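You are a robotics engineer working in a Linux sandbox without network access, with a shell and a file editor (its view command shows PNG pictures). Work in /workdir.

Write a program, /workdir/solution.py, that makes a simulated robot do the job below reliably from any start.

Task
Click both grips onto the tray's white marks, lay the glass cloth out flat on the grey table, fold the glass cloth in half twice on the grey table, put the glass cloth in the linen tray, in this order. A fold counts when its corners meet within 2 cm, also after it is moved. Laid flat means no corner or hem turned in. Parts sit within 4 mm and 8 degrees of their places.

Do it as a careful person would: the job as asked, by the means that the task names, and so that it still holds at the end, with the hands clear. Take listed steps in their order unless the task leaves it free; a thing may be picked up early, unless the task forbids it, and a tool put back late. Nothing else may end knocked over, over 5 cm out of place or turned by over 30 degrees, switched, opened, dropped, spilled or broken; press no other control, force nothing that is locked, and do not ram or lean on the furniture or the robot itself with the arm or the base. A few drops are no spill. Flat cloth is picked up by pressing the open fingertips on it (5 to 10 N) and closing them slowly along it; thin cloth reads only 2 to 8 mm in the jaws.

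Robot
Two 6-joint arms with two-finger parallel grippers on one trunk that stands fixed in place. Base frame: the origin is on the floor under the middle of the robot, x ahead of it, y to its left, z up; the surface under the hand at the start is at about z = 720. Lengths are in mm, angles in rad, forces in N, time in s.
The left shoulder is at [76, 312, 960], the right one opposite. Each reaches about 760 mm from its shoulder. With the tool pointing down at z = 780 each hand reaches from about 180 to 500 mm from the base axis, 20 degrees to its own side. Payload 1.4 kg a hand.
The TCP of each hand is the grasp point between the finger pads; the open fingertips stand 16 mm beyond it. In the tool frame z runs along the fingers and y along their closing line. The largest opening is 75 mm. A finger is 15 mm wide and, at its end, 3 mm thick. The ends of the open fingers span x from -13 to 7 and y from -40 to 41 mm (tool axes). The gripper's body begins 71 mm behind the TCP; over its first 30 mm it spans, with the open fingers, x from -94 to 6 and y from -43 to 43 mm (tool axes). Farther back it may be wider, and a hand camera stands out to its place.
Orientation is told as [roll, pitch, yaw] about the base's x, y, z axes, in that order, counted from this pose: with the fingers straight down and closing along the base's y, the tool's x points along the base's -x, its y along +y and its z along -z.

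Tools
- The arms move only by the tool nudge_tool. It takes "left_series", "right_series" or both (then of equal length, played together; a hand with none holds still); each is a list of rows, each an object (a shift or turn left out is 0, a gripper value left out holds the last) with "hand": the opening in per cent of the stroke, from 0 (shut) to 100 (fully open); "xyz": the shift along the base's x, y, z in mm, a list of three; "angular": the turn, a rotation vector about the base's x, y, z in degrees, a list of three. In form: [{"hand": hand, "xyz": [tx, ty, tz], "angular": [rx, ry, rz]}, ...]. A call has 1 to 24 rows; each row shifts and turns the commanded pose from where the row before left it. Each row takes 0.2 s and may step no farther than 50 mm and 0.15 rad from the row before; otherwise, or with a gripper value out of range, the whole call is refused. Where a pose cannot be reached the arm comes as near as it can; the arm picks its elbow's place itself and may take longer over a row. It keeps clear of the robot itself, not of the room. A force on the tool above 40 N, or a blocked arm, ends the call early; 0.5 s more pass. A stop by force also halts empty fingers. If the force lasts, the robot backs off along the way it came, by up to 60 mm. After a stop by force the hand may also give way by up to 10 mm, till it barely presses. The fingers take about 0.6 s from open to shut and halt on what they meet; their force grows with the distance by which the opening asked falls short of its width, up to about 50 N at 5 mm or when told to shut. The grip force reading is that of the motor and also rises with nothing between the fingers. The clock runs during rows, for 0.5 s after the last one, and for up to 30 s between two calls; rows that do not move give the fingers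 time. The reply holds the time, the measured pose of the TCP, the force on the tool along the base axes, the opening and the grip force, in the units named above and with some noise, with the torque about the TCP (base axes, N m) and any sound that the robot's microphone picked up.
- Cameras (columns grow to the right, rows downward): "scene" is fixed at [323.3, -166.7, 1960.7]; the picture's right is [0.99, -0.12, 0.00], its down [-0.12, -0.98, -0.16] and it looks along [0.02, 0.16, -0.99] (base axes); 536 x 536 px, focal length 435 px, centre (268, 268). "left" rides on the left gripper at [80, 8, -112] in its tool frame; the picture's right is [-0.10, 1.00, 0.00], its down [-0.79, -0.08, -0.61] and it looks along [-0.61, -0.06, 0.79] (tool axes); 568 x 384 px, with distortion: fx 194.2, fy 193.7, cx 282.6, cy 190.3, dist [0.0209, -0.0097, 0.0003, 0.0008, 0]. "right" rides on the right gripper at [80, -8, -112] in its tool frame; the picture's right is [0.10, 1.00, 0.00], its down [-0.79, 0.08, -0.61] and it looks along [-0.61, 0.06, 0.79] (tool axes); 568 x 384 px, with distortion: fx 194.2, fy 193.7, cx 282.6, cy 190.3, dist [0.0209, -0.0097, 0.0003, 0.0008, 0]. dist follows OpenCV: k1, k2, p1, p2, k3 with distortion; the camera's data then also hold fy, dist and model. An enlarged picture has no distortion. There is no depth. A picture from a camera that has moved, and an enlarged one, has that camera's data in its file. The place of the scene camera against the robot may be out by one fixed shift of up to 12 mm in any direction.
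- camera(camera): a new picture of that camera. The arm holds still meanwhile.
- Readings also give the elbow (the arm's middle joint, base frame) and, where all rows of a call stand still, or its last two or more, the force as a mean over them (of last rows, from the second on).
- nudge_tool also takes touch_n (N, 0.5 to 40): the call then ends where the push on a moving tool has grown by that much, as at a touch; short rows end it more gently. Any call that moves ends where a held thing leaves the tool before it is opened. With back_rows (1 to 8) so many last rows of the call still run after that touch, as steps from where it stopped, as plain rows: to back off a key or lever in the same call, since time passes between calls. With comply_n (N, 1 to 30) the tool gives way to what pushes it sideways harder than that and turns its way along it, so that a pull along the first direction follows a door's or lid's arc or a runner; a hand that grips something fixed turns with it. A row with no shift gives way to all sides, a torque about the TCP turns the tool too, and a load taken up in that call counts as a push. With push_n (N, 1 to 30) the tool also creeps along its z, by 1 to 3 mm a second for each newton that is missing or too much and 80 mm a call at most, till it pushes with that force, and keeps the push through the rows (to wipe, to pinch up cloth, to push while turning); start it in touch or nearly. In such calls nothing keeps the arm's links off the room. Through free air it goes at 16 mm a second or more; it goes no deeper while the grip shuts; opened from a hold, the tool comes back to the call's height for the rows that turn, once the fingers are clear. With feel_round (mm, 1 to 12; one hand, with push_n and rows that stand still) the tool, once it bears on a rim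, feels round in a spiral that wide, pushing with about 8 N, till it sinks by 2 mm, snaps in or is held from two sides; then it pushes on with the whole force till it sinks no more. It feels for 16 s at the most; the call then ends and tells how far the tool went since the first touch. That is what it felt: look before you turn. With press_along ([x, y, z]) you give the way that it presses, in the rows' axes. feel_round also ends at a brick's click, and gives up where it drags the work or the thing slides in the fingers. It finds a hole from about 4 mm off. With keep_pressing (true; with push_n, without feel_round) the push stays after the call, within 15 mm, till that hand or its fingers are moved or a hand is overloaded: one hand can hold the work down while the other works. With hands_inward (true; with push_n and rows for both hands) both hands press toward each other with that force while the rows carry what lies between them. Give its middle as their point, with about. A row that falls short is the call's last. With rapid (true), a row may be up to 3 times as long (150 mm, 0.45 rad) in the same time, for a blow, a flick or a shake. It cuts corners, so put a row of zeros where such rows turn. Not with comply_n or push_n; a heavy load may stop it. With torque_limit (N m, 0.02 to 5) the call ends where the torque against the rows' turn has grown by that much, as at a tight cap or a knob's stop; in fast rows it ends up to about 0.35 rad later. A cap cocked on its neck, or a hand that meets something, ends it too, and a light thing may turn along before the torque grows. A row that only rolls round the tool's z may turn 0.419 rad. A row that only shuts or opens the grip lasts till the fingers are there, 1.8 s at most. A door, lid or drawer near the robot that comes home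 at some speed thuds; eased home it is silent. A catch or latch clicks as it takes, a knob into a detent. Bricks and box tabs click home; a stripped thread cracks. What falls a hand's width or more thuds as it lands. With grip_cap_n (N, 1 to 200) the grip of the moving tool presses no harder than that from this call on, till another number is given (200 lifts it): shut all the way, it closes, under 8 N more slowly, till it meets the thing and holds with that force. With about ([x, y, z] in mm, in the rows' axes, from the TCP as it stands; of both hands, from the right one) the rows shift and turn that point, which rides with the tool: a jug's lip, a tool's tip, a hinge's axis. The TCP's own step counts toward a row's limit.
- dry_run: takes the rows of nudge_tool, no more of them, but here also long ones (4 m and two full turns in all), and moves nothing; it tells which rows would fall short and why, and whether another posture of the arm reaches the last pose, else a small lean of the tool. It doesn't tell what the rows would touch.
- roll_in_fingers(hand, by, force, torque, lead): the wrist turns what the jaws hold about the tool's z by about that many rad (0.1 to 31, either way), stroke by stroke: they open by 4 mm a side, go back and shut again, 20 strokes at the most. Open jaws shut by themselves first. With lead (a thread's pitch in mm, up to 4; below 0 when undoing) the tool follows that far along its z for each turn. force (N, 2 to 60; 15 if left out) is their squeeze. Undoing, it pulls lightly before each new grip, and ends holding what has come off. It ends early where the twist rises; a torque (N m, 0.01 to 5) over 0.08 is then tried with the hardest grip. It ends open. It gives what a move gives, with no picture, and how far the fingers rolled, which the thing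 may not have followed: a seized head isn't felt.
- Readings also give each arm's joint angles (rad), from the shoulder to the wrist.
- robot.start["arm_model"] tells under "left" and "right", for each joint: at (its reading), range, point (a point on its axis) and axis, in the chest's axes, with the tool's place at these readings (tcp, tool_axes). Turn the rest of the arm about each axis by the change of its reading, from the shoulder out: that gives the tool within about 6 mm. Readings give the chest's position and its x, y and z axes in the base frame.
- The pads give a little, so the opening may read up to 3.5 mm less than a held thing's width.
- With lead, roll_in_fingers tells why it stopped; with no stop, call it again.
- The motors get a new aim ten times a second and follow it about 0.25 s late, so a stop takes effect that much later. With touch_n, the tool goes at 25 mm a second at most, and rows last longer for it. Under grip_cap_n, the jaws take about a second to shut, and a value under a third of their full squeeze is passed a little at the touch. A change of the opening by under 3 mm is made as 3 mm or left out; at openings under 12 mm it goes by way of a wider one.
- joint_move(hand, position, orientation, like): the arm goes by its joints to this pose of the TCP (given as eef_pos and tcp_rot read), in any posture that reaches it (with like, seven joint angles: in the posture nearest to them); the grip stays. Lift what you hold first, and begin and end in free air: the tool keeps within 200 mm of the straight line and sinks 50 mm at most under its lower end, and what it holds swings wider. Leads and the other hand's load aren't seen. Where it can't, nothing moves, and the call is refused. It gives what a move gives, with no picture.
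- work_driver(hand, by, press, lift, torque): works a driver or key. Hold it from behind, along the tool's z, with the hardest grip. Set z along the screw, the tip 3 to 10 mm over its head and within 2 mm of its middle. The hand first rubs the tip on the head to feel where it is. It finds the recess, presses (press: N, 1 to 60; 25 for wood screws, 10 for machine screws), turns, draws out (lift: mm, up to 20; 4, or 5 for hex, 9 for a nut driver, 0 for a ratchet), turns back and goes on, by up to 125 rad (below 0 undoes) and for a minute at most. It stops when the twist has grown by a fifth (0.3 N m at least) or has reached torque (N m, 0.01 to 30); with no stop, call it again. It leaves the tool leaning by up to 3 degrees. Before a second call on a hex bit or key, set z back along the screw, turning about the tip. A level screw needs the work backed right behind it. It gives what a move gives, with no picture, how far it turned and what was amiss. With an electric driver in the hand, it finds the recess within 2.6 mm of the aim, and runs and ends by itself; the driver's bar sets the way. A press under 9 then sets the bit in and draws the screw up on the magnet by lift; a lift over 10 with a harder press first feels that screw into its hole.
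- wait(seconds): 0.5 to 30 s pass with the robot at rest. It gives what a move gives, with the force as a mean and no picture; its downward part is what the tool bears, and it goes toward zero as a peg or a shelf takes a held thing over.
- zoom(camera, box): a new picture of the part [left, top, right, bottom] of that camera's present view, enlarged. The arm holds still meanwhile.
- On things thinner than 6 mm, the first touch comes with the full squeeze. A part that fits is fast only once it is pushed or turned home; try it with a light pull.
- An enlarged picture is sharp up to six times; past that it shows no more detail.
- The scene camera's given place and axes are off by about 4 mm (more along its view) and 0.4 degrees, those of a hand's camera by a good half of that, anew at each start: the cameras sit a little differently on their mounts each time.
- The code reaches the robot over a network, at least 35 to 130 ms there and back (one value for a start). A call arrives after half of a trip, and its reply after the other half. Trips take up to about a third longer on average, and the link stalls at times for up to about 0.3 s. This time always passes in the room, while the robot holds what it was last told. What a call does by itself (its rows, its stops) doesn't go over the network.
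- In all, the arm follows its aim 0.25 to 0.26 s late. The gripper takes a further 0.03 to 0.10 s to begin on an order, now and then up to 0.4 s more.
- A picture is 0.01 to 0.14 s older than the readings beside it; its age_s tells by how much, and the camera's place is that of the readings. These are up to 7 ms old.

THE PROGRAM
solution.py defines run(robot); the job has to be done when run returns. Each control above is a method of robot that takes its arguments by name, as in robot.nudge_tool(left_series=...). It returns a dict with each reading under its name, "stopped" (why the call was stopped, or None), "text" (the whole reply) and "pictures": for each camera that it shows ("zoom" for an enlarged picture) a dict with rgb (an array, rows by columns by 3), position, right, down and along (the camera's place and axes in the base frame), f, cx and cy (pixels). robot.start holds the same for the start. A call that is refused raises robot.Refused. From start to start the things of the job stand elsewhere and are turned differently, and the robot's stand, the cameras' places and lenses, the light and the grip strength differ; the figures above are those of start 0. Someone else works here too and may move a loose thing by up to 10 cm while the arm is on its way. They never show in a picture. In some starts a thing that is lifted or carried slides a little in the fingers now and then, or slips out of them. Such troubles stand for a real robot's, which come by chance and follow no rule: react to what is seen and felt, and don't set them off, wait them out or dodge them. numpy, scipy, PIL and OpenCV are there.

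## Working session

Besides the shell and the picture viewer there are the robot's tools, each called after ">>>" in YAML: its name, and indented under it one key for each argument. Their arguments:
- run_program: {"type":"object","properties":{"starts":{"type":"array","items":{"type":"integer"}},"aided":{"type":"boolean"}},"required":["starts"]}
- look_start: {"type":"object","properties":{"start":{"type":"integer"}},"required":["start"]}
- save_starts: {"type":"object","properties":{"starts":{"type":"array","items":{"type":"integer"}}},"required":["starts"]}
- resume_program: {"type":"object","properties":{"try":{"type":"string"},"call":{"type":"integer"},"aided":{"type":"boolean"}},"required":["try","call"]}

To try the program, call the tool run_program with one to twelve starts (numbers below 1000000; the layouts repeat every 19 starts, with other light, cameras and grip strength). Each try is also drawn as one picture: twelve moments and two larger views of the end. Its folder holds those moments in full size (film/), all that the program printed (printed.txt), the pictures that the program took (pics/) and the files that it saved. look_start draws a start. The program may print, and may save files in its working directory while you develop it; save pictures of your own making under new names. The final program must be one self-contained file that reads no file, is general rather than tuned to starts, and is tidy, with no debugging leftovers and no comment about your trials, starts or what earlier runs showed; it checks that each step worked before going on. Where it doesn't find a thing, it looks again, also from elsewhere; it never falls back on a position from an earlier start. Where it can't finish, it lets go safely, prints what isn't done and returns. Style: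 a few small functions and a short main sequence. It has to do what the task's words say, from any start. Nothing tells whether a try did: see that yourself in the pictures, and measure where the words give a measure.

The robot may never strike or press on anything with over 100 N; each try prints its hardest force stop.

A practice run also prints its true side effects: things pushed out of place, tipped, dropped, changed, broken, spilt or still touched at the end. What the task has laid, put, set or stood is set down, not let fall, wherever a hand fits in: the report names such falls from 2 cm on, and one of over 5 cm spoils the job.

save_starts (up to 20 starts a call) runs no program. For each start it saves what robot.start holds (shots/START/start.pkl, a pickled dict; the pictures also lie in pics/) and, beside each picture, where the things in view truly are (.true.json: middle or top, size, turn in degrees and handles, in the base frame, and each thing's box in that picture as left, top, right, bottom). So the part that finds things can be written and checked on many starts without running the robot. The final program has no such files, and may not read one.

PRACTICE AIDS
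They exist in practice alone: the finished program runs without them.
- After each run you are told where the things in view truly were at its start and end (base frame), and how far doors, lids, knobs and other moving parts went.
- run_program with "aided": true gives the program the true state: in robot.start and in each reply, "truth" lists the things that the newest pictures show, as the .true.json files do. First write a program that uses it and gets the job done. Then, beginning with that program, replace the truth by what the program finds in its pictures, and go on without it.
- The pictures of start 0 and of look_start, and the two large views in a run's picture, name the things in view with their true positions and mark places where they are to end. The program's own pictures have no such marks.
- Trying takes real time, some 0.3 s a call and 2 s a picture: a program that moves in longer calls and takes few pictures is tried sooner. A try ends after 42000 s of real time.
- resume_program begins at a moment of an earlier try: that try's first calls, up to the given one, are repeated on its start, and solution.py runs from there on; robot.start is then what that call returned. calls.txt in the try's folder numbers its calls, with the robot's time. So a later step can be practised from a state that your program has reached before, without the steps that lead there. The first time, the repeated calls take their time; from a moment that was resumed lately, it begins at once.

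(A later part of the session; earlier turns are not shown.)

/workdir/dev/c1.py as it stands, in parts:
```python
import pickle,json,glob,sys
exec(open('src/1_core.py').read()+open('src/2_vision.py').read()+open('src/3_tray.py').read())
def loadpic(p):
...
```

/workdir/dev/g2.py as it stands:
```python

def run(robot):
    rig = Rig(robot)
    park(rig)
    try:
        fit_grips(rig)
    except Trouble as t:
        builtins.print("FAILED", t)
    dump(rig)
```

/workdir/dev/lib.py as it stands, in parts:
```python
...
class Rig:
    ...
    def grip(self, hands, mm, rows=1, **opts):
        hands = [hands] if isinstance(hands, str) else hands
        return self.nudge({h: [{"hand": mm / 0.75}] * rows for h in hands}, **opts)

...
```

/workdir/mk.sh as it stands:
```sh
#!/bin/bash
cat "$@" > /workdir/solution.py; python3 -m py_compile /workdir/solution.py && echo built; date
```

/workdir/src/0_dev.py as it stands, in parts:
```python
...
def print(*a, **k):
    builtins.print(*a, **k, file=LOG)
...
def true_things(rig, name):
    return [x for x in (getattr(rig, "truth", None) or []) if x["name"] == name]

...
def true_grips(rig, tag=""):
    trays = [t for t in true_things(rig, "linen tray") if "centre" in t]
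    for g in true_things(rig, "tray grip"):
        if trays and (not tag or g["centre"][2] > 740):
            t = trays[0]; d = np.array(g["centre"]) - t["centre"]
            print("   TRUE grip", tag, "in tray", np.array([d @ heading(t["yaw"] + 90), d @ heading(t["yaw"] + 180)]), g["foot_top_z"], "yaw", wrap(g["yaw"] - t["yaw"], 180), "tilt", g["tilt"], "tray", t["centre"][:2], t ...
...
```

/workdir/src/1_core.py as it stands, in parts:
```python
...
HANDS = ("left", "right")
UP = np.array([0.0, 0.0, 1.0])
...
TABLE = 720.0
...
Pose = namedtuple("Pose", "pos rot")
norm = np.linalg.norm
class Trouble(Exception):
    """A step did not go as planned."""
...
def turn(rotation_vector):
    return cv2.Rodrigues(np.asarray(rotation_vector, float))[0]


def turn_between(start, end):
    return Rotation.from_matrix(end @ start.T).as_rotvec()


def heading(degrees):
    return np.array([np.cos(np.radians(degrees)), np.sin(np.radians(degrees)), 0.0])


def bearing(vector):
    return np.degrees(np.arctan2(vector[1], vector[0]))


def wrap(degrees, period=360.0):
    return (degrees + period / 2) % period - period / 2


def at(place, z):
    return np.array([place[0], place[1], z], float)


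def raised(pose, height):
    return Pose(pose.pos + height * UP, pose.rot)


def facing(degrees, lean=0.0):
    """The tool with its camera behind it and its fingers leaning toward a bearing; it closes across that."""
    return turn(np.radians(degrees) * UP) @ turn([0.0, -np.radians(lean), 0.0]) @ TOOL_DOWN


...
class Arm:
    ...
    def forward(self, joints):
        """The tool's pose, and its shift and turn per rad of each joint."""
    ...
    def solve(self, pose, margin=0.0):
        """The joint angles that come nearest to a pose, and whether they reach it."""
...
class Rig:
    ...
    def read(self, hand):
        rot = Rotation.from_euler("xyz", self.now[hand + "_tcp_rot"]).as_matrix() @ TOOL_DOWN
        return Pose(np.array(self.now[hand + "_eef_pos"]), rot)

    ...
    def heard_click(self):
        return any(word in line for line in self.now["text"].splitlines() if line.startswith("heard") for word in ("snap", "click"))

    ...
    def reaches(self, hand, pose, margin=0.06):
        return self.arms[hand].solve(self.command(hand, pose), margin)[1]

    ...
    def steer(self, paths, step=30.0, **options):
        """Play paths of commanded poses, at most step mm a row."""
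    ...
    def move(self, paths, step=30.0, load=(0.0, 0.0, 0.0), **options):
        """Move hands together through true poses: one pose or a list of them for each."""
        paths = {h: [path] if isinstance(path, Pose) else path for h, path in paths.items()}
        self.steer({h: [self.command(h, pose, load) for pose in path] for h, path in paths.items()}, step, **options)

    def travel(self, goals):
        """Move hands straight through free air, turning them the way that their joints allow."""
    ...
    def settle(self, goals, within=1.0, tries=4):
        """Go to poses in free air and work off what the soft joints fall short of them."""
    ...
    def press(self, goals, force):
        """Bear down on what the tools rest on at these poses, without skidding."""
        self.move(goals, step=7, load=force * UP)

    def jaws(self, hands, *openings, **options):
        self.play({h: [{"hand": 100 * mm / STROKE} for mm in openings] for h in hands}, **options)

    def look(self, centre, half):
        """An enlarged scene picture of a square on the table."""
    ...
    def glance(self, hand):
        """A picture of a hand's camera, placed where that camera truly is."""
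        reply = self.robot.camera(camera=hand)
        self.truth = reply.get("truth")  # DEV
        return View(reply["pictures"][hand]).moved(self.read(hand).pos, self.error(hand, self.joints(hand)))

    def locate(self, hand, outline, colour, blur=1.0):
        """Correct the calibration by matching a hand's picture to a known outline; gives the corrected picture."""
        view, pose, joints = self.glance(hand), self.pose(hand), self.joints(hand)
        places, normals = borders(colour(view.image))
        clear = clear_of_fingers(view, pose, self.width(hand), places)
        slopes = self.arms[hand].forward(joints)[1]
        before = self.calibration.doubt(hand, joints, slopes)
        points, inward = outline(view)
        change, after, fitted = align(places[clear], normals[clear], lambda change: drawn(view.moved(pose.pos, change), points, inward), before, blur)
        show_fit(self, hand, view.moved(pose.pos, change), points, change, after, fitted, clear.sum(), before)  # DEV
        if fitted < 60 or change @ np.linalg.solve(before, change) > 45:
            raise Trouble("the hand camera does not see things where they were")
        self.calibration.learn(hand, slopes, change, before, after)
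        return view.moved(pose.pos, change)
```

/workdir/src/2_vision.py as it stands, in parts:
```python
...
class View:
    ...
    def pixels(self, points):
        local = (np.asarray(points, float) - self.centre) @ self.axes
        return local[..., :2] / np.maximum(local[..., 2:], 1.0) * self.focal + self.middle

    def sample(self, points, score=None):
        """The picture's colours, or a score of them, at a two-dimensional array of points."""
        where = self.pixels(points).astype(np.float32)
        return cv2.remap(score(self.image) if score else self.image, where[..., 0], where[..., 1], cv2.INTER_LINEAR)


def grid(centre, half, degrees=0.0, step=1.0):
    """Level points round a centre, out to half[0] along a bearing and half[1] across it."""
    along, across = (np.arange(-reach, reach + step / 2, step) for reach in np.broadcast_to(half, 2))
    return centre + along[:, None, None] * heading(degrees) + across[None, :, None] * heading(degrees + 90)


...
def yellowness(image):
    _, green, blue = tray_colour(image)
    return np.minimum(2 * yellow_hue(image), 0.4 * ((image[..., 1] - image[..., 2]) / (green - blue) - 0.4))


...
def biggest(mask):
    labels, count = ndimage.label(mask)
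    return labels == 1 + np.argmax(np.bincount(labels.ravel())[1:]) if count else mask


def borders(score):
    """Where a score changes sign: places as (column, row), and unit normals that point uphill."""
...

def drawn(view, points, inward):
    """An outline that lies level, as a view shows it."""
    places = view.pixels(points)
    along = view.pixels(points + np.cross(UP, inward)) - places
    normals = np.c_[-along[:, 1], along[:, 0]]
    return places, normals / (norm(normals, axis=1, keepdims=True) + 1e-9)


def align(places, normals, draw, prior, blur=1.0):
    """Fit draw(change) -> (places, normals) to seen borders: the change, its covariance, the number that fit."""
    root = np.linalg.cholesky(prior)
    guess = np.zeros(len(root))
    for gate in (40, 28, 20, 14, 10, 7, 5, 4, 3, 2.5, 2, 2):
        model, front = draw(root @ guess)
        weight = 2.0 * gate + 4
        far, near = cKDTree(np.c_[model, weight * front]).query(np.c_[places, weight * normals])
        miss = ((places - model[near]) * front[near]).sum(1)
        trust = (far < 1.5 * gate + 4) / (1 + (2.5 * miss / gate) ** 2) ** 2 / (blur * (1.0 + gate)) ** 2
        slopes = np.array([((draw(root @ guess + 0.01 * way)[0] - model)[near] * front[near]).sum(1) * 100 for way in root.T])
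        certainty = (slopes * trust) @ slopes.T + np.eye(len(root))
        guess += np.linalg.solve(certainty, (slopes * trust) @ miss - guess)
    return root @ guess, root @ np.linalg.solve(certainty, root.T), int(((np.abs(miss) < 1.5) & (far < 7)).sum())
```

View /workdir/m.png

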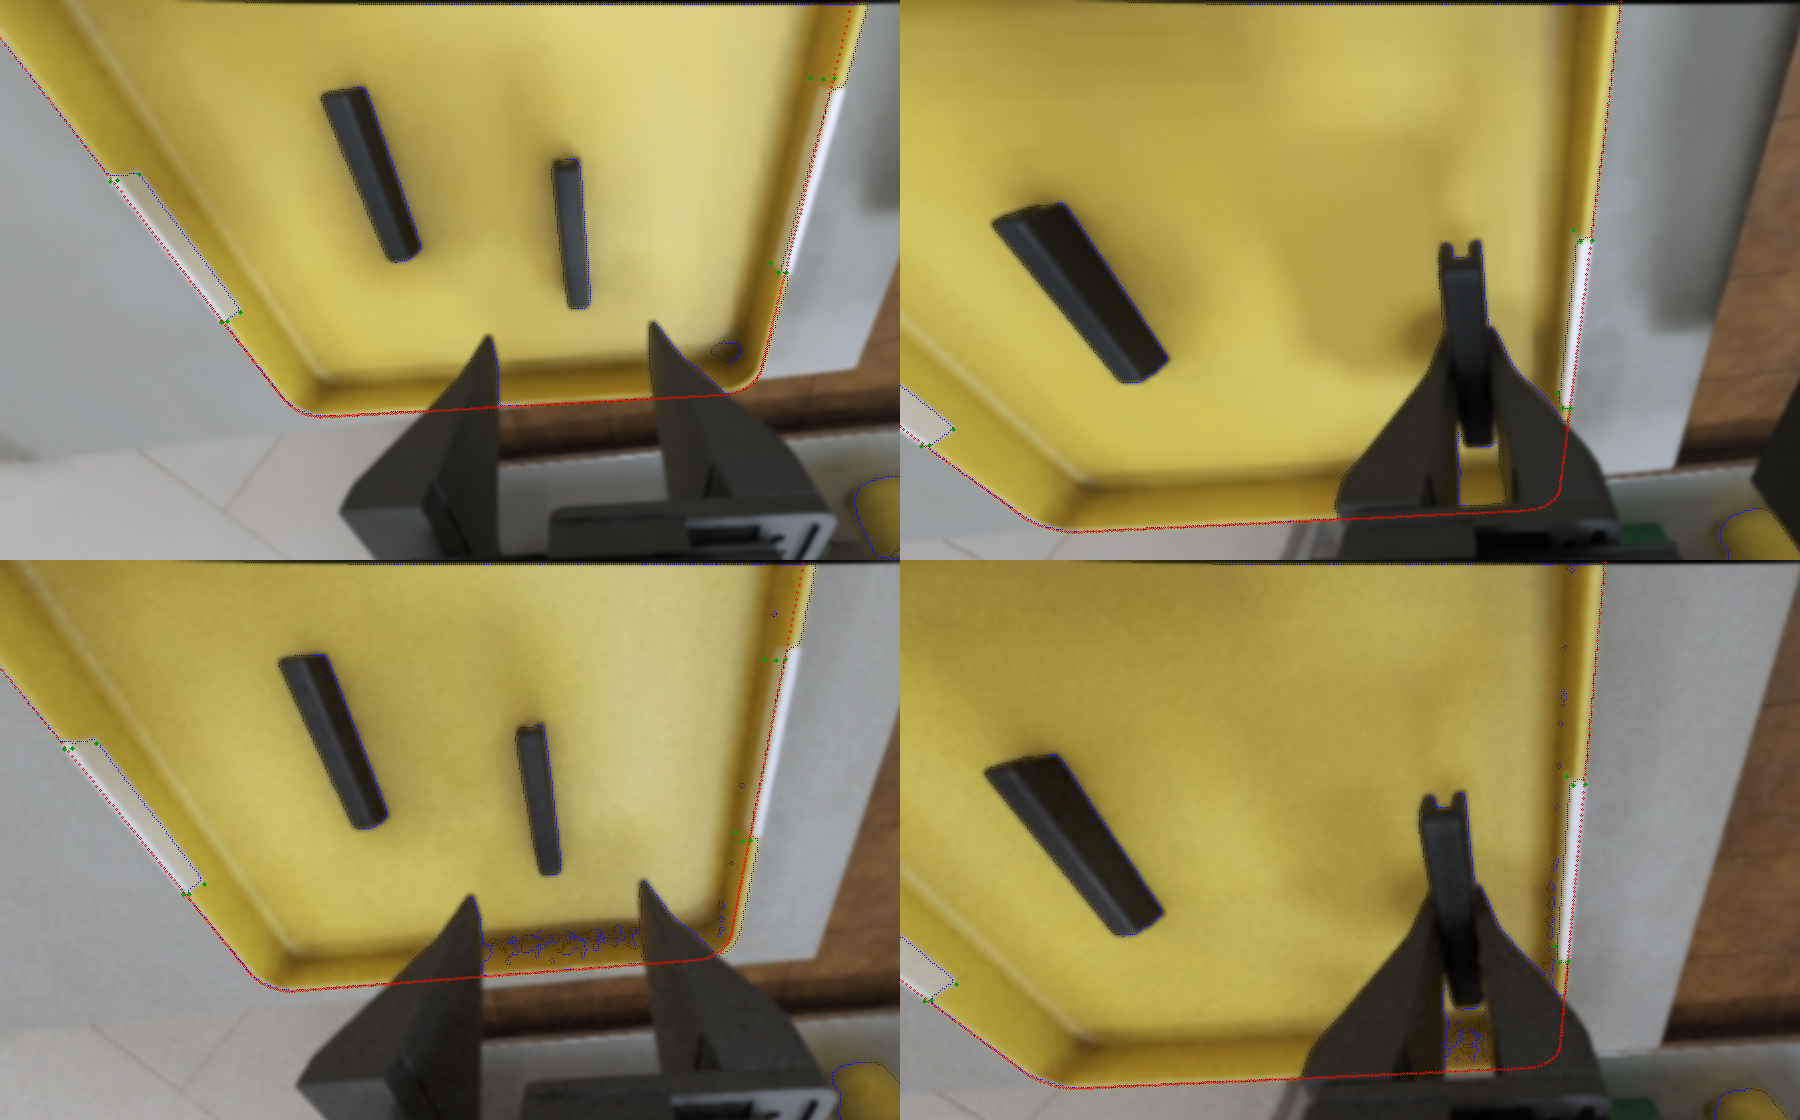

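```bash
cd /workdir && python3 - <<'EOF'
s=open('src/2_vision.py').read()
a=s.index("def drawn"); b=s.index("def align")
s=s[:a]+'''def drawn(view, points, tangents):
    """An anticlockwise outline as a view shows it: places and inward normals."""
    places = view.pixels(points)
    along = view.pixels(points + tangents) - places
    return places, np.c_[along[:, 1], -along[:, 0]] / (norm(along, axis=1, keepdims=True) + 1e-9)


'''+s[b:]
open('src/2_vision.py','w').write(s)
s=open('src/1_core.py').read()
s=s.replace("points, inward = outline(view)","points, tangents = outline(view)").replace("points, inward), before","points, tangents), before")
s=s.replace('''    def jaws(self''','''    def unload(self, hands):
        """Take the push off the tools, so that they cannot spring forward."""
        with suppress(Trouble):
            self.steer({h: [raised(self.read(h), 2)] for h in hands}, step=20)

    def jaws(self''')
open('src/1_core.py','w').write(s)
EOF
cat > src/3_tray.py <<'EOF'


# ---------------------------------------------------------------- the tray and its grips

FLOOR, RIM, WALL = TABLE + 5, TABLE + 40, 4.0
GRIP_LENGTH, GRIP_WIDTH, GRIP_HEIGHT = 80.0, 14.0, 22.0
SLOT = 12.0  # how far a grip goes down over the rim
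GRASP = 20.0  # from a held grip's foot up to the TCP
CARRY = RIM + GRASP + 9
NEAR, FAR = -1, 1


class Tray(namedtuple("Tray", "centre yaw bare")):
    """The tray's place, and the sides whose white marks are in view."""

    HALF = np.array([165.0, 125.0])

    def point(self, along, across, z):
        return at(self.centre, z) + along * heading(self.yaw) + across * heading(self.yaw + 90)

    def local(self, places):
        return (places - at(self.centre, 0)) @ np.c_[heading(self.yaw), heading(self.yaw + 90)]

    def mark(self, side):
        return self.point(side * (self.HALF[0] - WALL / 2), 0, RIM)

    def level_under(self, place):
        """The height at which a grip's foot stands there."""
        beyond = (np.abs(self.local(place)) - self.HALF).max()
        return FLOOR if beyond < -8 else TABLE if beyond > 6 else RIM - SLOT + 2

    def outline(self, view):
        """The yellow silhouette: the rim where a wall is seen from within, else the wall's foot, and the marks' ends."""
        radius, points, tangents = 20.0, [], []
        for quarter, signs in enumerate(((1, 1), (-1, 1), (-1, -1), (1, -1))):
            hub, start = self.point(*(self.HALF - radius) * signs, 0), self.yaw + 90 * quarter
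            steps = [(angle, 0.0) for angle in range(0, 90, 6)] + [(90, run) for run in np.arange(0, 2 * (self.HALF[quarter % 2] - radius), 2.0)]
            points += [hub + radius * heading(start + angle) + run * heading(start + 180) for angle, run in steps]
            tangents += [heading(start + angle + 90) for angle, _ in steps]
        points, tangents = np.array(points), np.array(tangents)
        points[:, 2] = np.where(np.cross(tangents, view.centre - points)[:, 2] > 0, RIM - 1, TABLE + 2)
        yellow = np.abs(self.local(points)[:, 1]) > GRIP_LENGTH / 2 + 6
        pieces = [(points[yellow], tangents[yellow])]
        for side in self.bare:
            for end in (-1, 1):
                over = np.array([self.point(side * (self.HALF[0] - min(run, WALL)), end * GRIP_LENGTH / 2, RIM - max(run - WALL, 0)) for run in range(14)])
                pieces.append((over[:-1], -side * end * np.diff(over, axis=0)))
        return [np.vstack(part) for part in zip(*pieces)]


def find_tray(rig, bare=()):
    points = grid(at((450, 250), RIM), 400, step=4)
    yellow = biggest(ndimage.binary_opening(rig.look(points[100, 100], 400).sample(points, yellowness) > 0, iterations=2))
    if yellow.sum() * 16 < 2 * Tray.HALF.prod():
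        raise Trouble("the tray is not in sight")
    centre, size, angle = cv2.minAreaRect(points[yellow][:, :2].astype(np.float32))
    rough = np.r_[centre, wrap(angle + 90 * (size[0] < size[1]), 180)]
    view = rig.look(centre, 210)

    def tray(change):
        return Tray(rough[:2] + change[:2], rough[2] + change[2], tuple(bare))

    change = align(*borders(yellowness(view.image)), lambda c: drawn(view, *tray(c).outline(view)), np.diag([15.0, 15.0, 5.0]) ** 2)[0]
    print("   tray", tray(change).centre, round(tray(change).yaw, 2), [(t["centre"], t["yaw"] + 90) for t in true_things(rig, "linen tray") if "centre" in t])  # DEV
    return tray(change)


def find_grips(view, centre, half):
    """The middles and bearings of dark bars of a grip's size."""
    points = grid(centre, half, step=0.5)
    labels, count = ndimage.label(ndimage.binary_opening(view.sample(points, darkness) > 0, iterations=7))
    found = []
    for label in range(1, count + 1):
        blob = points[labels == label]
        spreads, axes = np.linalg.eigh(np.cov(blob[:, :2].T))
        width, length = np.sqrt(12 * np.abs(spreads))
        if 10 < width < 32 and 68 < length < 100 and len(blob) / 4 > 0.85 * width * length:
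            print("      grip", blob.mean(0), round(width, 1), round(length, 1), round(bearing(axes[:, 1]), 1))  # DEV
            found.append((blob.mean(0), bearing(axes[:, 1])))
    return found


def astride(rig, place, line):
    """The left tool upright at a place, set to close across a line."""
    poses = [Pose(place, facing(wrap(line + 90, 180) - 90 + half)) for half in (0, 180)]
    poses = [pose for pose in poses if rig.reaches("left", pose) and rig.reaches("left", raised(pose, 30))]
    if not poses:
        raise Trouble("a place on the tray is out of reach")
    return min(poses, key=lambda pose: abs(rig.arms["left"].solve(pose)[0][5]) + 0.2 * norm(turn_between(pose.rot, rig.pose("left").rot)))


def holds_grip(rig):
    return abs(rig.width("left") - GRIP_WIDTH + 1) < 2.5


def grasp(rig, goal):
    """Come down astride a grip and shut the fingers on it."""
    rig.jaws(["left"], 34)
    rig.settle({"left": raised(goal, 26)}, within=2)
    rig.settle({"left": goal}, within=2, tries=1)
    rig.jaws(["left"], 0)
    if not holds_grip(rig):
        raise Trouble("the fingers did not get the grip")


def pick_grip(rig, tray, centre, line):
    """Take a grip by its middle and lift it just over the rim's height."""
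    foot = tray.level_under(centre)
    goal = astride(rig, at(centre, foot + GRASP), line)
    rig.jaws(["left"], 60)
    for height in (100, 55):
        rig.travel({"left": raised(goal, height)})
        view = rig.locate("left", tray.outline, yellowness)
    seen = [grip for grip in find_grips(view, at(centre, foot + GRIP_HEIGHT / 2), 70) if norm((grip[0] - centre)[:2]) < 20]
    if not seen:
        raise Trouble("the grip is no longer there")
    centre, line = seen[0]
    goal = Pose(at(centre, foot + GRASP), turn(np.radians(wrap(line - bearing(goal.rot[:, 0]), 180)) * UP) @ goal.rot)
    grasp(rig, goal)
    rig.move({"left": Pose(at(centre, CARRY), goal.rot)}, step=20)


def held_middle(view, pose):
    """How far the middle of the held grip lies from the TCP, judged by its sides and its end under the camera."""
    line = bearing(-pose.rot[:, 0])
    top = grid(pose.pos - 27 * heading(line) + (GRIP_HEIGHT - GRASP - 1) * UP, (6, 16), line, 0.25)
    dark = biggest(view.sample(top, darkness) > 0)
    if abs(dark.mean() * 32 - GRIP_WIDTH) > 4:
        raise Trouble("the grip does not lie straight in the fingers")
    across = (top[dark].mean(0) - pose.pos) @ heading(line + 90)
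    foot = grid(pose.pos - 40 * heading(line) + across * heading(line + 90) - GRASP * UP, (25, 16), line, 0.25)
    ends = np.where(biggest(view.sample(foot, darkness) > 0), (foot - pose.pos) @ heading(line), 0.0).min(0)
    along = np.sort(ends)[12] + GRIP_LENGTH / 2
    print("      held", round(along, 1), round(across, 1), "width", round(dark.mean() * 32, 1))  # DEV
    return along * heading(line) + across * heading(line + 90)


def mark_middle(view, tray, side, line):
    """The middle of a white mark, judged by its end under the camera."""
    colours = view.sample(grid(tray.mark(side) - GRIP_LENGTH / 2 * heading(line) - UP, (15, 0.5), line, 0.25)).mean(1)
    whiteness = colours[:, 2] / (colours[:, 1] + 1)
    bare, white = np.median(whiteness[:12]), np.median(whiteness[-12:])
    print("      mark", round(15 - 30 * np.mean(whiteness > (bare + white) / 2), 1), round(bare, 2), round(white, 2))  # DEV
    if white - bare < 0.15:
        raise Trouble("the white mark is not in sight")
    return tray.mark(side) + (15 - 30 * np.mean(whiteness > (bare + white) / 2)) * heading(line)


def line_up(rig, tray, side):
    """Bring the held grip over a mark; gives the pose in which it would sit home."""
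    over = astride(rig, at(tray.mark(side), CARRY), tray.yaw + 90)
    rig.travel({"left": Pose(over.pos - 45 * side * heading(tray.yaw), over.rot)})
    view, along = rig.locate("left", tray.outline, yellowness), -over.rot[:, 0]
    seat = mark_middle(view, tray, side, bearing(along)) - held_middle(view, rig.pose("left")) + (GRASP - SLOT) * UP
    rig.settle({"left": Pose(seat + (SLOT + 7) * UP, over.rot)}, within=2.5)
    before = rig.pose("left").pos
    rig.locate("left", tray._replace(bare=[other for other in tray.bare if other != side]).outline, yellowness)
    return Pose(seat + along * (along @ (rig.pose("left").pos - before)), over.rot)


def slot_on(rig, seat):
    """Lower the held grip over the rim; where it lands on the rim's top, try a little to each side."""
    for offset in (0, 1.4, -1.4, 2.8, -2.8):
        goal = Pose(seat.pos + offset * seat.rot[:, 1], seat.rot)
        rig.settle({"left": raised(goal, SLOT + 4)}, within=0.8)
        rig.glance("left"); true_grips(rig, "over")  # DEV
        for force in (2, 9):
            rig.press({"left": raised(goal, 5)}, force)
            print(f"      in {offset} {force}", rig.pose('left').pos - goal.pos)  # DEV
            if rig.pose("left").pos[2] < seat.pos[2] + 0.6 * SLOT:
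                return goal
    raise Trouble("the grip would not go over the rim")


def press_home(rig, seat):
    """Press till the grip snaps, which it does only right on its mark."""
    for offset in (0, 2.5, -2.5):
        goal = Pose(seat.pos + offset * seat.rot[:, 0], seat.rot)
        rig.settle({"left": raised(goal, 5)}, within=1.2, tries=3)
        for force in (9, 16, 22, 28):
            with suppress(Trouble):
                rig.press({"left": goal}, force)
            print(f"      press {offset} {force}", rig.pose('left').pos - goal.pos, rig.now["left_contact_force"])  # DEV
            if rig.heard_click():
                return
            if rig.now["stopped"]:
                break
        rig.glance("left"); true_grips(rig, "pressed")  # DEV
    raise Trouble("the grip did not snap on")


def fit_grip(rig, tray, side):
    """Take the nearest loose grip and click it on; one that will not go on is stood back in the tray."""
    grips = find_grips(rig.look(tray.centre, 270), at(tray.centre, FLOOR + GRIP_HEIGHT / 2), 260)
    loose = [grip for grip in grips if all(norm(grip[0] - tray.mark(done)) > 45 for done in (NEAR, FAR) if done not in tray.bare)]
    if not loose:
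        raise Trouble("no loose grip is in sight")
    pick_grip(rig, tray, *min(loose, key=lambda grip: norm(grip[0] - tray.mark(side))))
    try:
        press_home(rig, slot_on(rig, line_up(rig, tray, side)))
    except Trouble:
        pose = rig.pose("left")
        if holds_grip(rig):
            places = at(pose.pos, CARRY), tray.point(0, 0, CARRY), tray.point(0, 0, FLOOR + GRASP)
            rig.move({"left": [Pose(place, pose.rot) for place in places]}, step=15)
        raise


def slide_tray(rig, tray, vector):
    """Slide the tray by its near grip."""
    goal = astride(rig, tray.mark(NEAR) + (GRASP - SLOT) * UP, tray.yaw + 90)
    rig.travel({"left": raised(goal, 50)})
    rig.locate("left", tray.outline, yellowness)
    grasp(rig, goal)
    rig.settle({"left": Pose(goal.pos + vector, goal.rot)}, within=4, tries=2)


def pull_needed(rig, tray):
    """How far the tray has to come nearer for its far mark to be within easy reach."""
    for pull in range(0, 200, 5):
        with suppress(Trouble):
            astride(rig, at(tray.mark(FAR), CARRY) + (25 - pull) * heading(0), tray.yaw + 90)
            return pull
    raise Trouble("the tray is out of reach")


def fit_grips(rig):
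    """Click on the near grip and then the far one; for that one the tray is drawn within reach, and put back."""
    bare, pulled = [NEAR, FAR], 0.0
    for _ in range(12):
        try:
            tray = find_tray(rig, bare)
            true_grips(rig)  # DEV
            pull = pull_needed(rig, tray) if bare == [FAR] else 0 if bare else -pulled
            if abs(pull) > 12:
                slide_tray(rig, tray, -pull * heading(0))
                pulled += pull
            elif bare:
                fit_grip(rig, tray, bare[0])
                bare.pop(0)
            else:
                return
        except Trouble as trouble:
            print(f"Looking again: {trouble}.")
        let_go(rig, ["left"])
    raise Trouble("the grips would not go on")
EOF
cat >> src/1_core.py <<'EOF'


PARKED = {"left": Pose(np.array([170.0, 520.0, 960.0]), facing(30)), "right": Pose(np.array([130.0, -80.0, 1010.0]), facing(75, 25))}


def park(rig, hands=HANDS):
    """Take hands up and out of the scene camera's way."""
    poses = {h: rig.pose(h) for h in hands}
    with suppress(Trouble):
        rig.move({h: Pose(at(pose.pos, max(pose.pos[2], 830)), pose.rot) for h, pose in poses.items()}, step=40)
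    rig.travel({h: PARKED[h] for h in hands})


def let_go(rig, hands):
    rig.unload(hands)
    with suppress(Trouble):
        rig.jaws(hands, max(34, *(rig.width(h) for h in hands)))
    park(rig, hands)
EOF
./mk.sh src/1_core.py src/0_dev.py src/2_vision.py src/3_tray.py dev/g2.py
cat > gl.sh <<'EOF'
#!/bin/bash
# summary of the grip stage of the last N runs
for d in $(ls -d runs/* | tail -$1); do echo "== $d $(grep -c locate $d/log.txt) locates"; grep -E "held|mark|over|Look|note|press|  in " $d/log.txt | grep -v "748.0, 770.0.*over" | sed -e 's/tray \[[0-9., ]*\] [-0-9.]*$//' -e 's/  */ /g' | awk '/over/ && /748.0/ {next} {printf "%s;", substr($0,1,110)} /snap|Look/ {print ""}'; done
EOF
chmod +x gl.sh
```

```text
built
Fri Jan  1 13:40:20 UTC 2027
```

>>> run_program:
  starts: [9,13,24,31,33,36]
  aided: true

```text
start 9: the program ran to its end; ended at 165 s after 168 calls; force stops 0; side effects: none; picture: runs/018_start9/film.png
truly, at the start (base frame, mm): linen tray middle [505.0, 218.0, 740.0], turned -92.0 degrees; tray grip middle [456.0, 240.0, 736.0], turned -92.0 degrees; tray grip middle [555.0, 196.0, 736.0], turned -92.0 degrees; glass cloth middle [539.0, -318.0, 738.0], its own corners [[484.0, -204.0, 721.0], [626.0, -228.0, 721.0], [532.0, -350.0, 743.0], [375.0, -410.0, 722.0]], 30% lying open; grey table top [647.0, -111.0, 720.0], turned -90.0 degrees; linen tray top [505.0, 218.0, 725.0], turned -2.0 degrees
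truly, at the end (base frame, mm): linen tray middle [250.0, 217.0, 740.0], turned -91.0 degrees; tray grip middle [87.0, 220.0, 759.0], turned -91.0 degrees; tray grip middle [413.0, 213.0, 759.0], turned -92.0 degrees; glass cloth middle [539.0, -318.0, 738.0], its own corners [[484.0, -204.0, 721.0], [626.0, -228.0, 721.0], [532.0, -350.0, 743.0], [375.0, -410.0, 722.0]], 30% lying open; grey table top [647.0, -111.0, 720.0], turned -90.0 degrees; linen tray top [250.0, 217.0, 725.0], turned -1.0 degrees
FAILED the grips would not go on

start 13: the program ran to its end; ended at 59 s after 66 calls; force stops 0; side effects: none; picture: runs/018_start13/film.png
truly, at the start (base frame, mm): linen tray middle [394.0, 358.0, 740.0], turned -94.0 degrees; tray grip middle [346.0, 382.0, 736.0], turned -94.0 degrees; tray grip middle [443.0, 335.0, 736.0], turned -94.0 degrees; glass cloth middle [439.0, -168.0, 738.0], its own corners [[384.0, -54.0, 721.0], [526.0, -78.0, 721.0], [432.0, -200.0, 743.0], [275.0, -260.0, 722.0]], 30% lying open; grey table top [547.0, 39.0, 720.0], turned -90.0 degrees; linen tray top [394.0, 358.0, 725.0], turned -4.0 degrees
truly, at the end (base frame, mm): linen tray middle [394.0, 359.0, 740.0], turned -94.0 degrees; tray grip middle [232.0, 371.0, 759.0], turned -94.0 degrees; tray grip middle [557.0, 347.0, 759.0], turned -94.0 degrees; glass cloth middle [439.0, -168.0, 738.0], its own corners [[384.0, -54.0, 721.0], [526.0, -78.0, 721.0], [432.0, -200.0, 743.0], [275.0, -260.0, 722.0]], 30% lying open; grey table top [547.0, 39.0, 720.0], turned -90.0 degrees; linen tray top [394.0, 359.0, 725.0], turned -4.0 degrees

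start 24: the program ran to its end; ended at 112 s after 117 calls; force stops 1, the hardest at 44 N; side effects: none; picture: runs/018_start24/film.png
truly, at the start (base frame, mm): linen tray middle [447.0, 250.0, 740.0], turned -99.0 degrees; tray grip middle [401.0, 278.0, 736.0], turned -99.0 degrees; tray grip middle [493.0, 222.0, 736.0], turned -99.0 degrees; glass cloth middle [489.0, -268.0, 738.0], its own corners [[434.0, -154.0, 721.0], [576.0, -178.0, 721.0], [482.0, -300.0, 743.0], [325.0, -360.0, 722.0]], 30% lying open; grey table top [597.0, -61.0, 720.0], turned -90.0 degrees; linen tray top [447.0, 250.0, 725.0], turned -9.0 degrees
truly, at the end (base frame, mm): linen tray middle [443.0, 249.0, 740.0], turned -99.0 degrees; tray grip middle [282.0, 274.0, 759.0], turned -99.0 degrees; tray grip middle [604.0, 224.0, 759.0], turned -99.0 degrees; glass cloth middle [489.0, -268.0, 738.0], its own corners [[434.0, -154.0, 721.0], [576.0, -178.0, 721.0], [482.0, -300.0, 743.0], [325.0, -360.0, 722.0]], 30% lying open; grey table top [597.0, -61.0, 720.0], turned -90.0 degrees; linen tray top [443.0, 249.0, 725.0], turned -9.0 degrees

start 31: the program ran to its end; ended at 94 s after 96 calls; force stops 0; side effects: none; picture: runs/018_start31/film.png
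truly, at the start (base frame, mm): linen tray middle [499.0, 259.0, 740.0], turned -95.0 degrees; tray grip middle [451.0, 283.0, 736.0], turned -95.0 degrees; tray grip middle [547.0, 234.0, 736.0], turned -95.0 degrees; glass cloth middle [539.0, -268.0, 738.0], its own corners [[484.0, -154.0, 721.0], [626.0, -178.0, 721.0], [532.0, -300.0, 743.0], [375.0, -360.0, 722.0]], 30% lying open; grey table top [647.0, -61.0, 720.0], turned -90.0 degrees; linen tray top [499.0, 259.0, 725.0], turned -5.0 degrees
truly, at the end (base frame, mm): linen tray middle [497.0, 253.0, 740.0], turned -97.0 degrees; tray grip middle [335.0, 274.0, 759.0], turned -97.0 degrees; tray grip middle [658.0, 233.0, 759.0], turned -98.0 degrees; glass cloth middle [539.0, -268.0, 738.0], its own corners [[484.0, -154.0, 721.0], [626.0, -178.0, 721.0], [532.0, -300.0, 743.0], [375.0, -360.0, 722.0]], 30% lying open; grey table top [647.0, -61.0, 720.0], turned -90.0 degrees; linen tray top [497.0, 253.0, 725.0], turned -7.0 degrees

start 33: the program ran to its end; ended at 126 s after 116 calls; force stops 0; side effects: none; picture: runs/018_start33/film.png
truly, at the start (base frame, mm): linen tray middle [449.0, 234.0, 740.0], turned -84.0 degrees; tray grip middle [398.0, 249.0, 736.0], turned -84.0 degrees; tray grip middle [501.0, 220.0, 736.0], turned -84.0 degrees; glass cloth middle [489.0, -268.0, 738.0], its own corners [[434.0, -154.0, 721.0], [576.0, -178.0, 721.0], [482.0, -300.0, 743.0], [325.0, -360.0, 722.0]], 30% lying open; grey table top [597.0, -61.0, 720.0], turned -90.0 degrees; linen tray top [449.0, 234.0, 725.0], turned 6.0 degrees
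truly, at the end (base frame, mm): linen tray middle [441.0, 233.0, 740.0], turned -84.0 degrees; tray grip middle [279.0, 216.0, 759.0], turned -84.0 degrees; tray grip middle [603.0, 251.0, 759.0], turned -84.0 degrees; glass cloth middle [489.0, -268.0, 738.0], its own corners [[434.0, -154.0, 721.0], [576.0, -178.0, 721.0], [482.0, -300.0, 743.0], [325.0, -360.0, 722.0]], 30% lying open; grey table top [597.0, -61.0, 720.0], turned -90.0 degrees; linen tray top [441.0, 233.0, 725.0], turned 6.0 degrees

start 36: the program ran to its end; ended at 106 s after 107 calls; force stops 0; side effects: none; picture: runs/018_start36/film.png
truly, at the start (base frame, mm): linen tray middle [397.0, 372.0, 740.0], turned -91.0 degrees; tray grip middle [348.0, 393.0, 736.0], turned -91.0 degrees; tray grip middle [447.0, 351.0, 736.0], turned -91.0 degrees; glass cloth middle [439.0, -168.0, 738.0], its own corners [[384.0, -54.0, 721.0], [526.0, -78.0, 721.0], [432.0, -200.0, 743.0], [275.0, -260.0, 722.0]], 30% lying open; grey table top [547.0, 39.0, 720.0], turned -90.0 degrees; linen tray top [397.0, 372.0, 725.0], turned -1.0 degrees
truly, at the end (base frame, mm): linen tray middle [391.0, 373.0, 740.0], turned -91.0 degrees; tray grip middle [228.0, 377.0, 759.0], turned -91.0 degrees; tray grip middle [554.0, 370.0, 759.0], turned -91.0 degrees; glass cloth middle [439.0, -168.0, 738.0], its own corners [[384.0, -54.0, 721.0], [526.0, -78.0, 721.0], [432.0, -200.0, 743.0], [275.0, -260.0, 722.0]], 30% lying open; grey table top [547.0, 39.0, 720.0], turned -90.0 degrees; linen tray top [391.0, 373.0, 725.0], turned -1.0 degrees
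```

```bash
cd /workdir && ./gl.sh 6
```

```text
== runs/018_start13 8 locates
 TRUE grip in tray [-49.6 20.6] [725.0, 747.0] yaw 0.0 tilt 0 ; TRUE grip in tray [ 50.5 -19.5] [725.0, 747.0] yaw 0.0 tilt 0 ; mark 0.9 0.55 1.08; held -0.7 2.0 width 13.4; TRUE grip over in tray [-163.3 -1.4] [764.0, 786.0] yaw 0.0 tilt 1 ; in 0 2 [-0.6 0. 11.7]; in 0 9 [0. 2. 1.1]; press 0 9 [-0.3 2.3 0.6] [-0.7, 0.1, 9.7]; note: 23.5 ['heard: snap'];
 press 0 16 [-0.2 2.6 -0.4] [0.2, 0.6, 16.9]; TRUE grip in tray [-163.4 0.6] [748.0, 770.0] yaw 0.0 tilt 0 ; TRUE grip in tray [ 49.6 -20.6] [725.0, 747.0] yaw 0.0 tilt 0 ; mark 0.4 0.54 1.04; held 2.8 0.7 width 14.8; TRUE grip over in tray [163.5 -1.6] [764.0, 786.0] yaw 0.0 tilt 0 ; in 0 2 [-0.6 1.5 2.2]; press 0 9 [-0.7 1.4 0.3] [1.5, 1.0, 10.1]; note: 53.1 ['heard: snap'];
 press 0 16 [-1.2 2.4 -1.5] [3.6, -0.1, 17.0]; TRUE grip in tray [-162.4 0.7] [748.0, 770.0] yaw 0.0 tilt 0 ; TRUE grip in tray [163.4 -0.6] [748.0, 770.0] yaw 0.0 tilt 0 ;== runs/018_start24 12 locates
 TRUE grip in tray [-49.8 20.5] [725.0, 747.0] yaw 0.0 tilt 0 ; TRUE grip in tray [ 49.8 -20.5] [725.0, 747.0] yaw 0.0 tilt 0 ; note: 15.1 ['stopped in row 1 (left hand): the force on the tool passed its limit at 44 N (the readings are f;Looking again: stopped in row 1 (left hand): the force on the tool passed its limit at 44 N (the readings are ;
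 TRUE grip in tray [-49.8 20.5] [725.0, 747.0] yaw 0.0 tilt 0 ; TRUE grip in tray [ 49.8 -20.5] [725.0, 747.0] yaw 0.0 tilt 0 ; mark 0.4 0.59 1.07; held 1.2 0.7 width 13.2; TRUE grip over in tray [-162.8 -1.5] [764.0, 786.0] yaw 0.0 tilt 0 ; in 0 2 [-0.4 1.9 3. ]; press 0 9 [-0.9 1.9 0.1] [-2.5, 1.1, 9.4]; note: 42.7 ['heard: snap'];
 press 0 16 [-0.9 3.1 -1. ] [-1.9, -0.4, 17.8]; TRUE grip in tray [-162.3 1.6] [748.0, 770.0] yaw 0.0 tilt 0 ; TRUE grip in tray [ 49.7 -19.5] [725.0, 747.0] yaw 0.0 tilt 0 ; TRUE grip in tray [-162.6 0.4] [748.0, 770.0] yaw 0.0 tilt 0 ; TRUE grip in tray [ 50.3 -20.2] [725.0, 747.0] yaw 0.0 tilt 0 ; mark 0.1 0.52 1.03; held 4.0 -0.3 width 14.7; TRUE grip over in tray [162.6 -0.4] [764.0, 786.0] yaw 0.0 tilt 1 ; in 0 2 [0. 0.3 3.8]; press 0 9 [-0.7 0.7 -1.5] [2.0, -0.6, 9.7]; note: 88.9 ['heard: snap'];
 press 0 16 [-0.8 0.8 -4.5] [-5.2, 0.5, 17.2]; TRUE grip in tray [-162.6 0.4] [748.0, 770.0] yaw 0.0 tilt 0 ; TRUE grip in tray [163.6 -0.2] [748.0, 770.0] yaw 0.0 tilt 0 ; TRUE grip in tray [-162.9 -0.5] [748.0, 770.0] yaw 0.0 tilt 0 ; TRUE grip in tray [162.9 0.5] [748.0, 770.0] yaw 0.0 tilt 0 ;== runs/018_start31 10 locates
 TRUE grip in tray [-49.9 19.7] [725.0, 747.0] yaw 0.0 tilt 0 ; TRUE grip in tray [ 50. -20.7] [725.0, 747.0] yaw 0.0 tilt 0 ; mark -0.9 0.6 1.08; held -1.2 0.3 width 13.1; TRUE grip over in tray [-163.5 -1.3] [763.0, 786.0] yaw 0.0 tilt 0 ; in 0 2 [-0.8 1.4 2.2]; press 0 9 [-1.2 1.5 -0.2] [-3.8, 1.7, 10.3]; note: 25.7 ['heard: snap'];
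 press 0 16 [-1.4 2. -1.8] [-2.4, 0.1, 18.4]; TRUE grip in tray [-163.7 0.7] [748.0, 770.0] yaw 0.0 tilt 0 ; TRUE grip in tray [ 49.9 -19.7] [725.0, 747.0] yaw 0.0 tilt 0 ; TRUE grip in tray [-162.9 -0. ] [748.0, 770.0] yaw 0.0 tilt 0 ; TRUE grip in tray [ 50.4 -19.8] [725.0, 747.0] yaw 0.0 tilt 0 ; mark 0.1 0.54 1.04; held -0.5 -0.6 width 14.3; TRUE grip over in tray [162.8 1. ] [762.0, 784.0] yaw 0.0 tilt 0 ; in 0 2 [-0.5 1. 2.5]; note: 70.2 ['heard: snap'];
 press 0 9 [-0.5 0.6 -1.5] [-11.5, 1.5, 9.8]; TRUE grip in tray [-162.9 -0. ] [748.0, 770.0] yaw 0.0 tilt 0 ; TRUE grip in tray [162.9 0. ] [748.0, 770.0] yaw 0.0 tilt 0 ; TRUE grip in tray [-163.4 1.1] [748.0, 770.0] yaw 0.0 tilt 0 ; TRUE grip in tray [162.2 -0.2] [748.0, 770.0] yaw -1.0 tilt 0 ;== runs/018_start33 10 locates
 TRUE grip in tray [-49.2 20.2] [725.0, 747.0] yaw 0.0 tilt 0 ; TRUE grip in tray [ 50.3 -19.4] [725.0, 747.0] yaw 0.0 tilt 0 ; mark 0.6 0.51 1.04; held 1.2 -0.4 width 15.0; TRUE grip over in tray [-163.8 1.1] [765.0, 788.0] yaw 0.0 tilt 1 ; in 0 2 [ 0.1 -0.5 3. ]; press 0 9 [ 0.1 -1.4 -1.4] [0.4, 0.0, 10.1]; note: 26.5 ['heard: snap'];
 press 0 16 [-0.1 -1.8 -2.8] [0.3, -1.3, 14.4]; TRUE grip in tray [-162.9 0. ] [748.0, 770.0] yaw 0.0 tilt 0 ; TRUE grip in tray [ 50.3 -19.4] [725.0, 747.0] yaw 0.0 tilt 0 ; TRUE grip in tray [-162.9 0. ] [748.0, 770.0] yaw 0.0 tilt 0 ; TRUE grip in tray [ 50.1 -20.4] [725.0, 747.0] yaw 0.0 tilt 0 ; mark -0.1 0.49 1.04; held 0.7 -0.7 width 13.8; TRUE grip over in tray [161.3 4.2] [760.0, 783.0] yaw 0.0 tilt 0 ; in 0 2 [-0.3 -0.4 0.5]; press 0 9 [-0.3 -0.4 -1.7] [6.5, -1.4, 9.5]; press 0 16 [-0.6 -0.5 -3.5] [1.0, 0.2, 17.3]; press 0 22 [-1. -1.1 -4.9] [-3.8, 1.1, 24.6]; press 0 28 [ -4.5 -0.8 -11.8] [-1.4, -0.4, 29.4]; TRUE grip pressed in tray [-162.9 0. ] [748.0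, 770.0] yaw 0.0 tilt 0 ; TRUE grip pressed in tray [163.2 3. ] [748.0, 770.0] yaw 0.0 tilt 2 ; press 2.5 9 [-0.5 -0.4 -1.9] [0.7, -0.7, 9.2]; press 2.5 16 [-0.8 -1.6 -3.5] [2.0, -0.7, 17.3]; press 2.5 22 [-1.2 -2.4 -5. ] [-3.9, 0.2, 24.7]; press 2.5 28 [ -4. -2.5 -10.6] [3.5, -0.5, 29.0]; TRUE grip pressed in tray [-162.9 0. ] [748.0, 770.0] yaw 0.0 tilt 0 ; TRUE grip pressed in tray [163.3 4. ] [748.0, 770.0] yaw 0.0 tilt 3 ; press -2.5 9 [-0.1 -1.5 -0.8] [6.5, -0.6, 9.0]; note: 100.9 ['heard: snap'];
 press -2.5 16 [-0.4 -0.4 -3.3] [5.8, -2.0, 18.1]; TRUE grip in tray [-162.9 0. ] [748.0, 770.0] yaw 0.0 tilt 0 ; TRUE grip in tray [163. 1.] [748.0, 770.0] yaw 0.0 tilt 0 ; TRUE grip in tray [-162.9 0. ] [748.0, 770.0] yaw 0.0 tilt 0 ; TRUE grip in tray [163. 1.] [748.0, 770.0] yaw 0.0 tilt 0 ;== runs/018_start36 10 locates
 TRUE grip in tray [-49.4 20.1] [725.0, 747.0] yaw 0.0 tilt 0 ; TRUE grip in tray [ 50.4 -20.1] [725.0, 747.0] yaw 0.0 tilt 0 ; mark 0.4 0.54 1.08; held 4.8 1.5 width 13.6; TRUE grip over in tray [-163. -1.8] [767.0, 789.0] yaw 1.0 tilt 0 ; in 0 2 [0.2 1. 5.2]; note: 25.9 ['heard: snap'];
 press 0 9 [-0.2 2.6 -0.9] [-0.7, -2.9, 10.2]; TRUE grip in tray [-163. 1.2] [748.0, 770.0] yaw 0.0 tilt 0 ; TRUE grip in tray [ 50.4 -20.1] [725.0, 747.0] yaw 0.0 tilt 0 ; TRUE grip in tray [-163. 0.2] [748.0, 770.0] yaw 0.0 tilt 0 ; TRUE grip in tray [ 50.4 -20.1] [725.0, 747.0] yaw 0.0 tilt 0 ; mark 0.4 0.53 1.04; held -0.0 -1.9 width 17.5; TRUE grip over in tray [160. -1.2] [760.0, 782.0] yaw 0.0 tilt 1 ; in 0 2 [-1.1 -0.2 15.1]; in 0 9 [-1.7 0.9 14.2]; TRUE grip over in tray [159. -1.2] [760.0, 782.0] yaw 0.0 tilt 1 ; in 1.4 2 [ 0.2 0.2 14.9]; in 1.4 9 [-0.4 -0.3 14.1]; TRUE grip over in tray [163. -0.2] [760.0, 783.0] yaw 0.0 tilt 0 ; in -1.4 2 [ 0.4 -0.8 4.4];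 press 0 9 [ 0.4 -0.1 3.2] [-2.9, -0.6, 11.4]; note: 82.7 ['heard: snap'];
 press 0 16 [-0.5 -0.6 1.3] [0.7, -0.2, 20.1]; TRUE grip in tray [-163. 0.2] [748.0, 770.0] yaw 0.0 tilt 0 ; TRUE grip in tray [163. -0.2] [748.0, 770.0] yaw 0.0 tilt 0 ; TRUE grip in tray [-163. 1.2] [748.0, 770.0] yaw 0.0 tilt 0 ; TRUE grip in tray [163. -0.2] [748.0, 770.0] yaw 0.0 tilt 0 ;== runs/018_start9 9 locates
 TRUE grip in tray [-49.7 20.3] [725.0, 747.0] yaw 0.0 tilt 0 ; TRUE grip in tray [ 50.7 -20.2] [725.0, 747.0] yaw 0.0 tilt 0 ; mark 0.1 0.61 1.06; held 0.5 3.8 width 13.5; TRUE grip over in tray [-163. -2.7] [764.0, 787.0] yaw 0.0 tilt 1 ; in 0 2 [-0.6 2. 3.1]; press 0 9 [-0.9 2. -1.7] [-1.1, 1.0, 9.7]; press 0 16 [-1.2 2.2 -2.5] [-2.4, 2.1, 18.5]; note: 30.4 ['heard: snap'];
 press 0 22 [-2.4 3.3 -4.1] [-0.9, 0.5, 25.7]; TRUE grip in tray [-163.1 -0.7] [748.0, 770.0] yaw 0.0 tilt 0 ; TRUE grip in tray [ 50.7 -20.2] [725.0, 747.0] yaw 0.0 tilt 0 ; TRUE grip in tray [-162.2 -0.5] [748.0, 770.0] yaw 0.0 tilt 0 ; TRUE grip in tray [ 50.1 -19.4] [725.0, 747.0] yaw 0.0 tilt 0 ; mark -0.1 0.56 1.04; held 1.3 2.3 width 13.3; TRUE grip over in tray [162. 3.5] [766.0, 788.0] yaw -1.0 tilt 1 ; in 0 2 [-1.2 -0.9 9.4]; note: 76.9 ['heard: snap'];
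 in 0 9 [-0.8 -4.2 -3. ]; press 0 9 [-2.6 -1.2 -3. ] [8.6, -3.0, 6.6]; press 0 16 [-3.3 -2.1 -4.7] [0.0, -1.0, 14.7]; press 0 22 [-3.6 -2.9 -6.2] [3.7, -1.3, 20.6]; press 0 28 [-5.6 -3.5 -8.9] [-5.8, 1.9, 27.6]; TRUE grip pressed in tray [-163.1 -1.5] [750.0, 773.0] yaw 0.0 tilt 0 ; TRUE grip pressed in tray [163.2 0.5] [748.0, 770.0] yaw 0.0 tilt 1 ; press 2.5 9 [-4.6 -0.1 -3.1] [-3.7, 0.1, 6.0]; press 2.5 16 [-4.3 -2.2 -5. ] [-2.1, 0.9, 14.3]; press 2.5 22 [-4.7 -2.4 -6.1] [0.8, -0.3, 21.2]; press 2.5 28 [-6.1 -3. -9.1] [-4.9, 2.0, 26.6]; TRUE grip pressed in tray [-163.2 -0.5] [751.0, 774.0] yaw 0.0 tilt 1 ; TRUE grip pressed in tray [163.1 1.5] [748.0, 770.0] yaw 0.0 tilt 1 ; press -2.5 9 [-4.9 -0.4 -4.3] [-10.4, 4.1, 6.5]; press -2.5 16 [-4.7 -1. -5.2] [7.2, -1.5, 13.6]; press -2.5 22 [-4.9 -1.6 -6.8] [-3.4, 1.8, 22.4]; press -2.5 28 [ -6.8 -1.5 -10.2] [0.3, 1.1, 28.3]; TRUE grip pressed in tray [-163.1 1.3] [752.0, 774.0] yaw 0.0 tilt 1 ; TRUE grip pressed in tray [163.1 -1.3] [748.0, 770.0] yaw -1.0 tilt 1 ;Looking again: the grip did not snap on.;
 TRUE grip in tray [-163. 0.2] [748.0, 770.0] yaw 0.0 tilt 0 ; TRUE grip in tray [163. -1.2] [748.0, 770.0] yaw -1.0 tilt 0 ;Looking again: no loose grip is in sight.;
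 TRUE grip in tray [-163. 0.2] [748.0, 770.0] yaw 0.0 tilt 0 ; TRUE grip in tray [163. -1.2] [748.0, 770.0] yaw -1.0 tilt 0 ;Looking again: no loose grip is in sight.;
 TRUE grip in tray [-163. 0.2] [748.0, 770.0] yaw 0.0 tilt 0 ; TRUE grip in tray [163. -1.2] [748.0, 770.0] yaw -1.0 tilt 0 ;Looking again: no loose grip is in sight.;
 TRUE grip in tray [-163. 0.2] [748.0, 770.0] yaw 0.0 tilt 0 ; TRUE grip in tray [163. -1.2] [748.0, 770.0] yaw -1.0 tilt 0 ;Looking again: no loose grip is in sight.;
 TRUE grip in tray [-163. 0.2] [748.0, 770.0] yaw 0.0 tilt 0 ; TRUE grip in tray [163. -1.2] [748.0, 770.0] yaw -1.0 tilt 0 ;Looking again: no loose grip is in sight.;
 TRUE grip in tray [-163. 0.2] [748.0, 770.0] yaw 0.0 tilt 0 ; TRUE grip in tray [163. -1.2] [748.0, 770.0] yaw -1.0 tilt 0 ;Looking again: no loose grip is in sight.;
 TRUE grip in tray [-163. 0.2] [748.0, 770.0] yaw 0.0 tilt 0 ; TRUE grip in tray [163. -1.2] [748.0, 770.0] yaw -1.0 tilt 0 ;Looking again: no loose grip is in sight.;
 TRUE grip in tray [-163. 0.2] [748.0, 770.0] yaw 0.0 tilt 0 ; TRUE grip in tray [163. -1.2] [748.0, 770.0] yaw -1.0 tilt 0 ;Looking again: no loose grip is in sight.;
 TRUE grip in tray [-163. 0.2] [748.0, 770.0] yaw 0.0 tilt 0 ; TRUE grip in tray [163. -1.2] [748.0, 770.0] yaw -1.0 tilt 0 ;Looking again: no loose grip is in sight.;
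```

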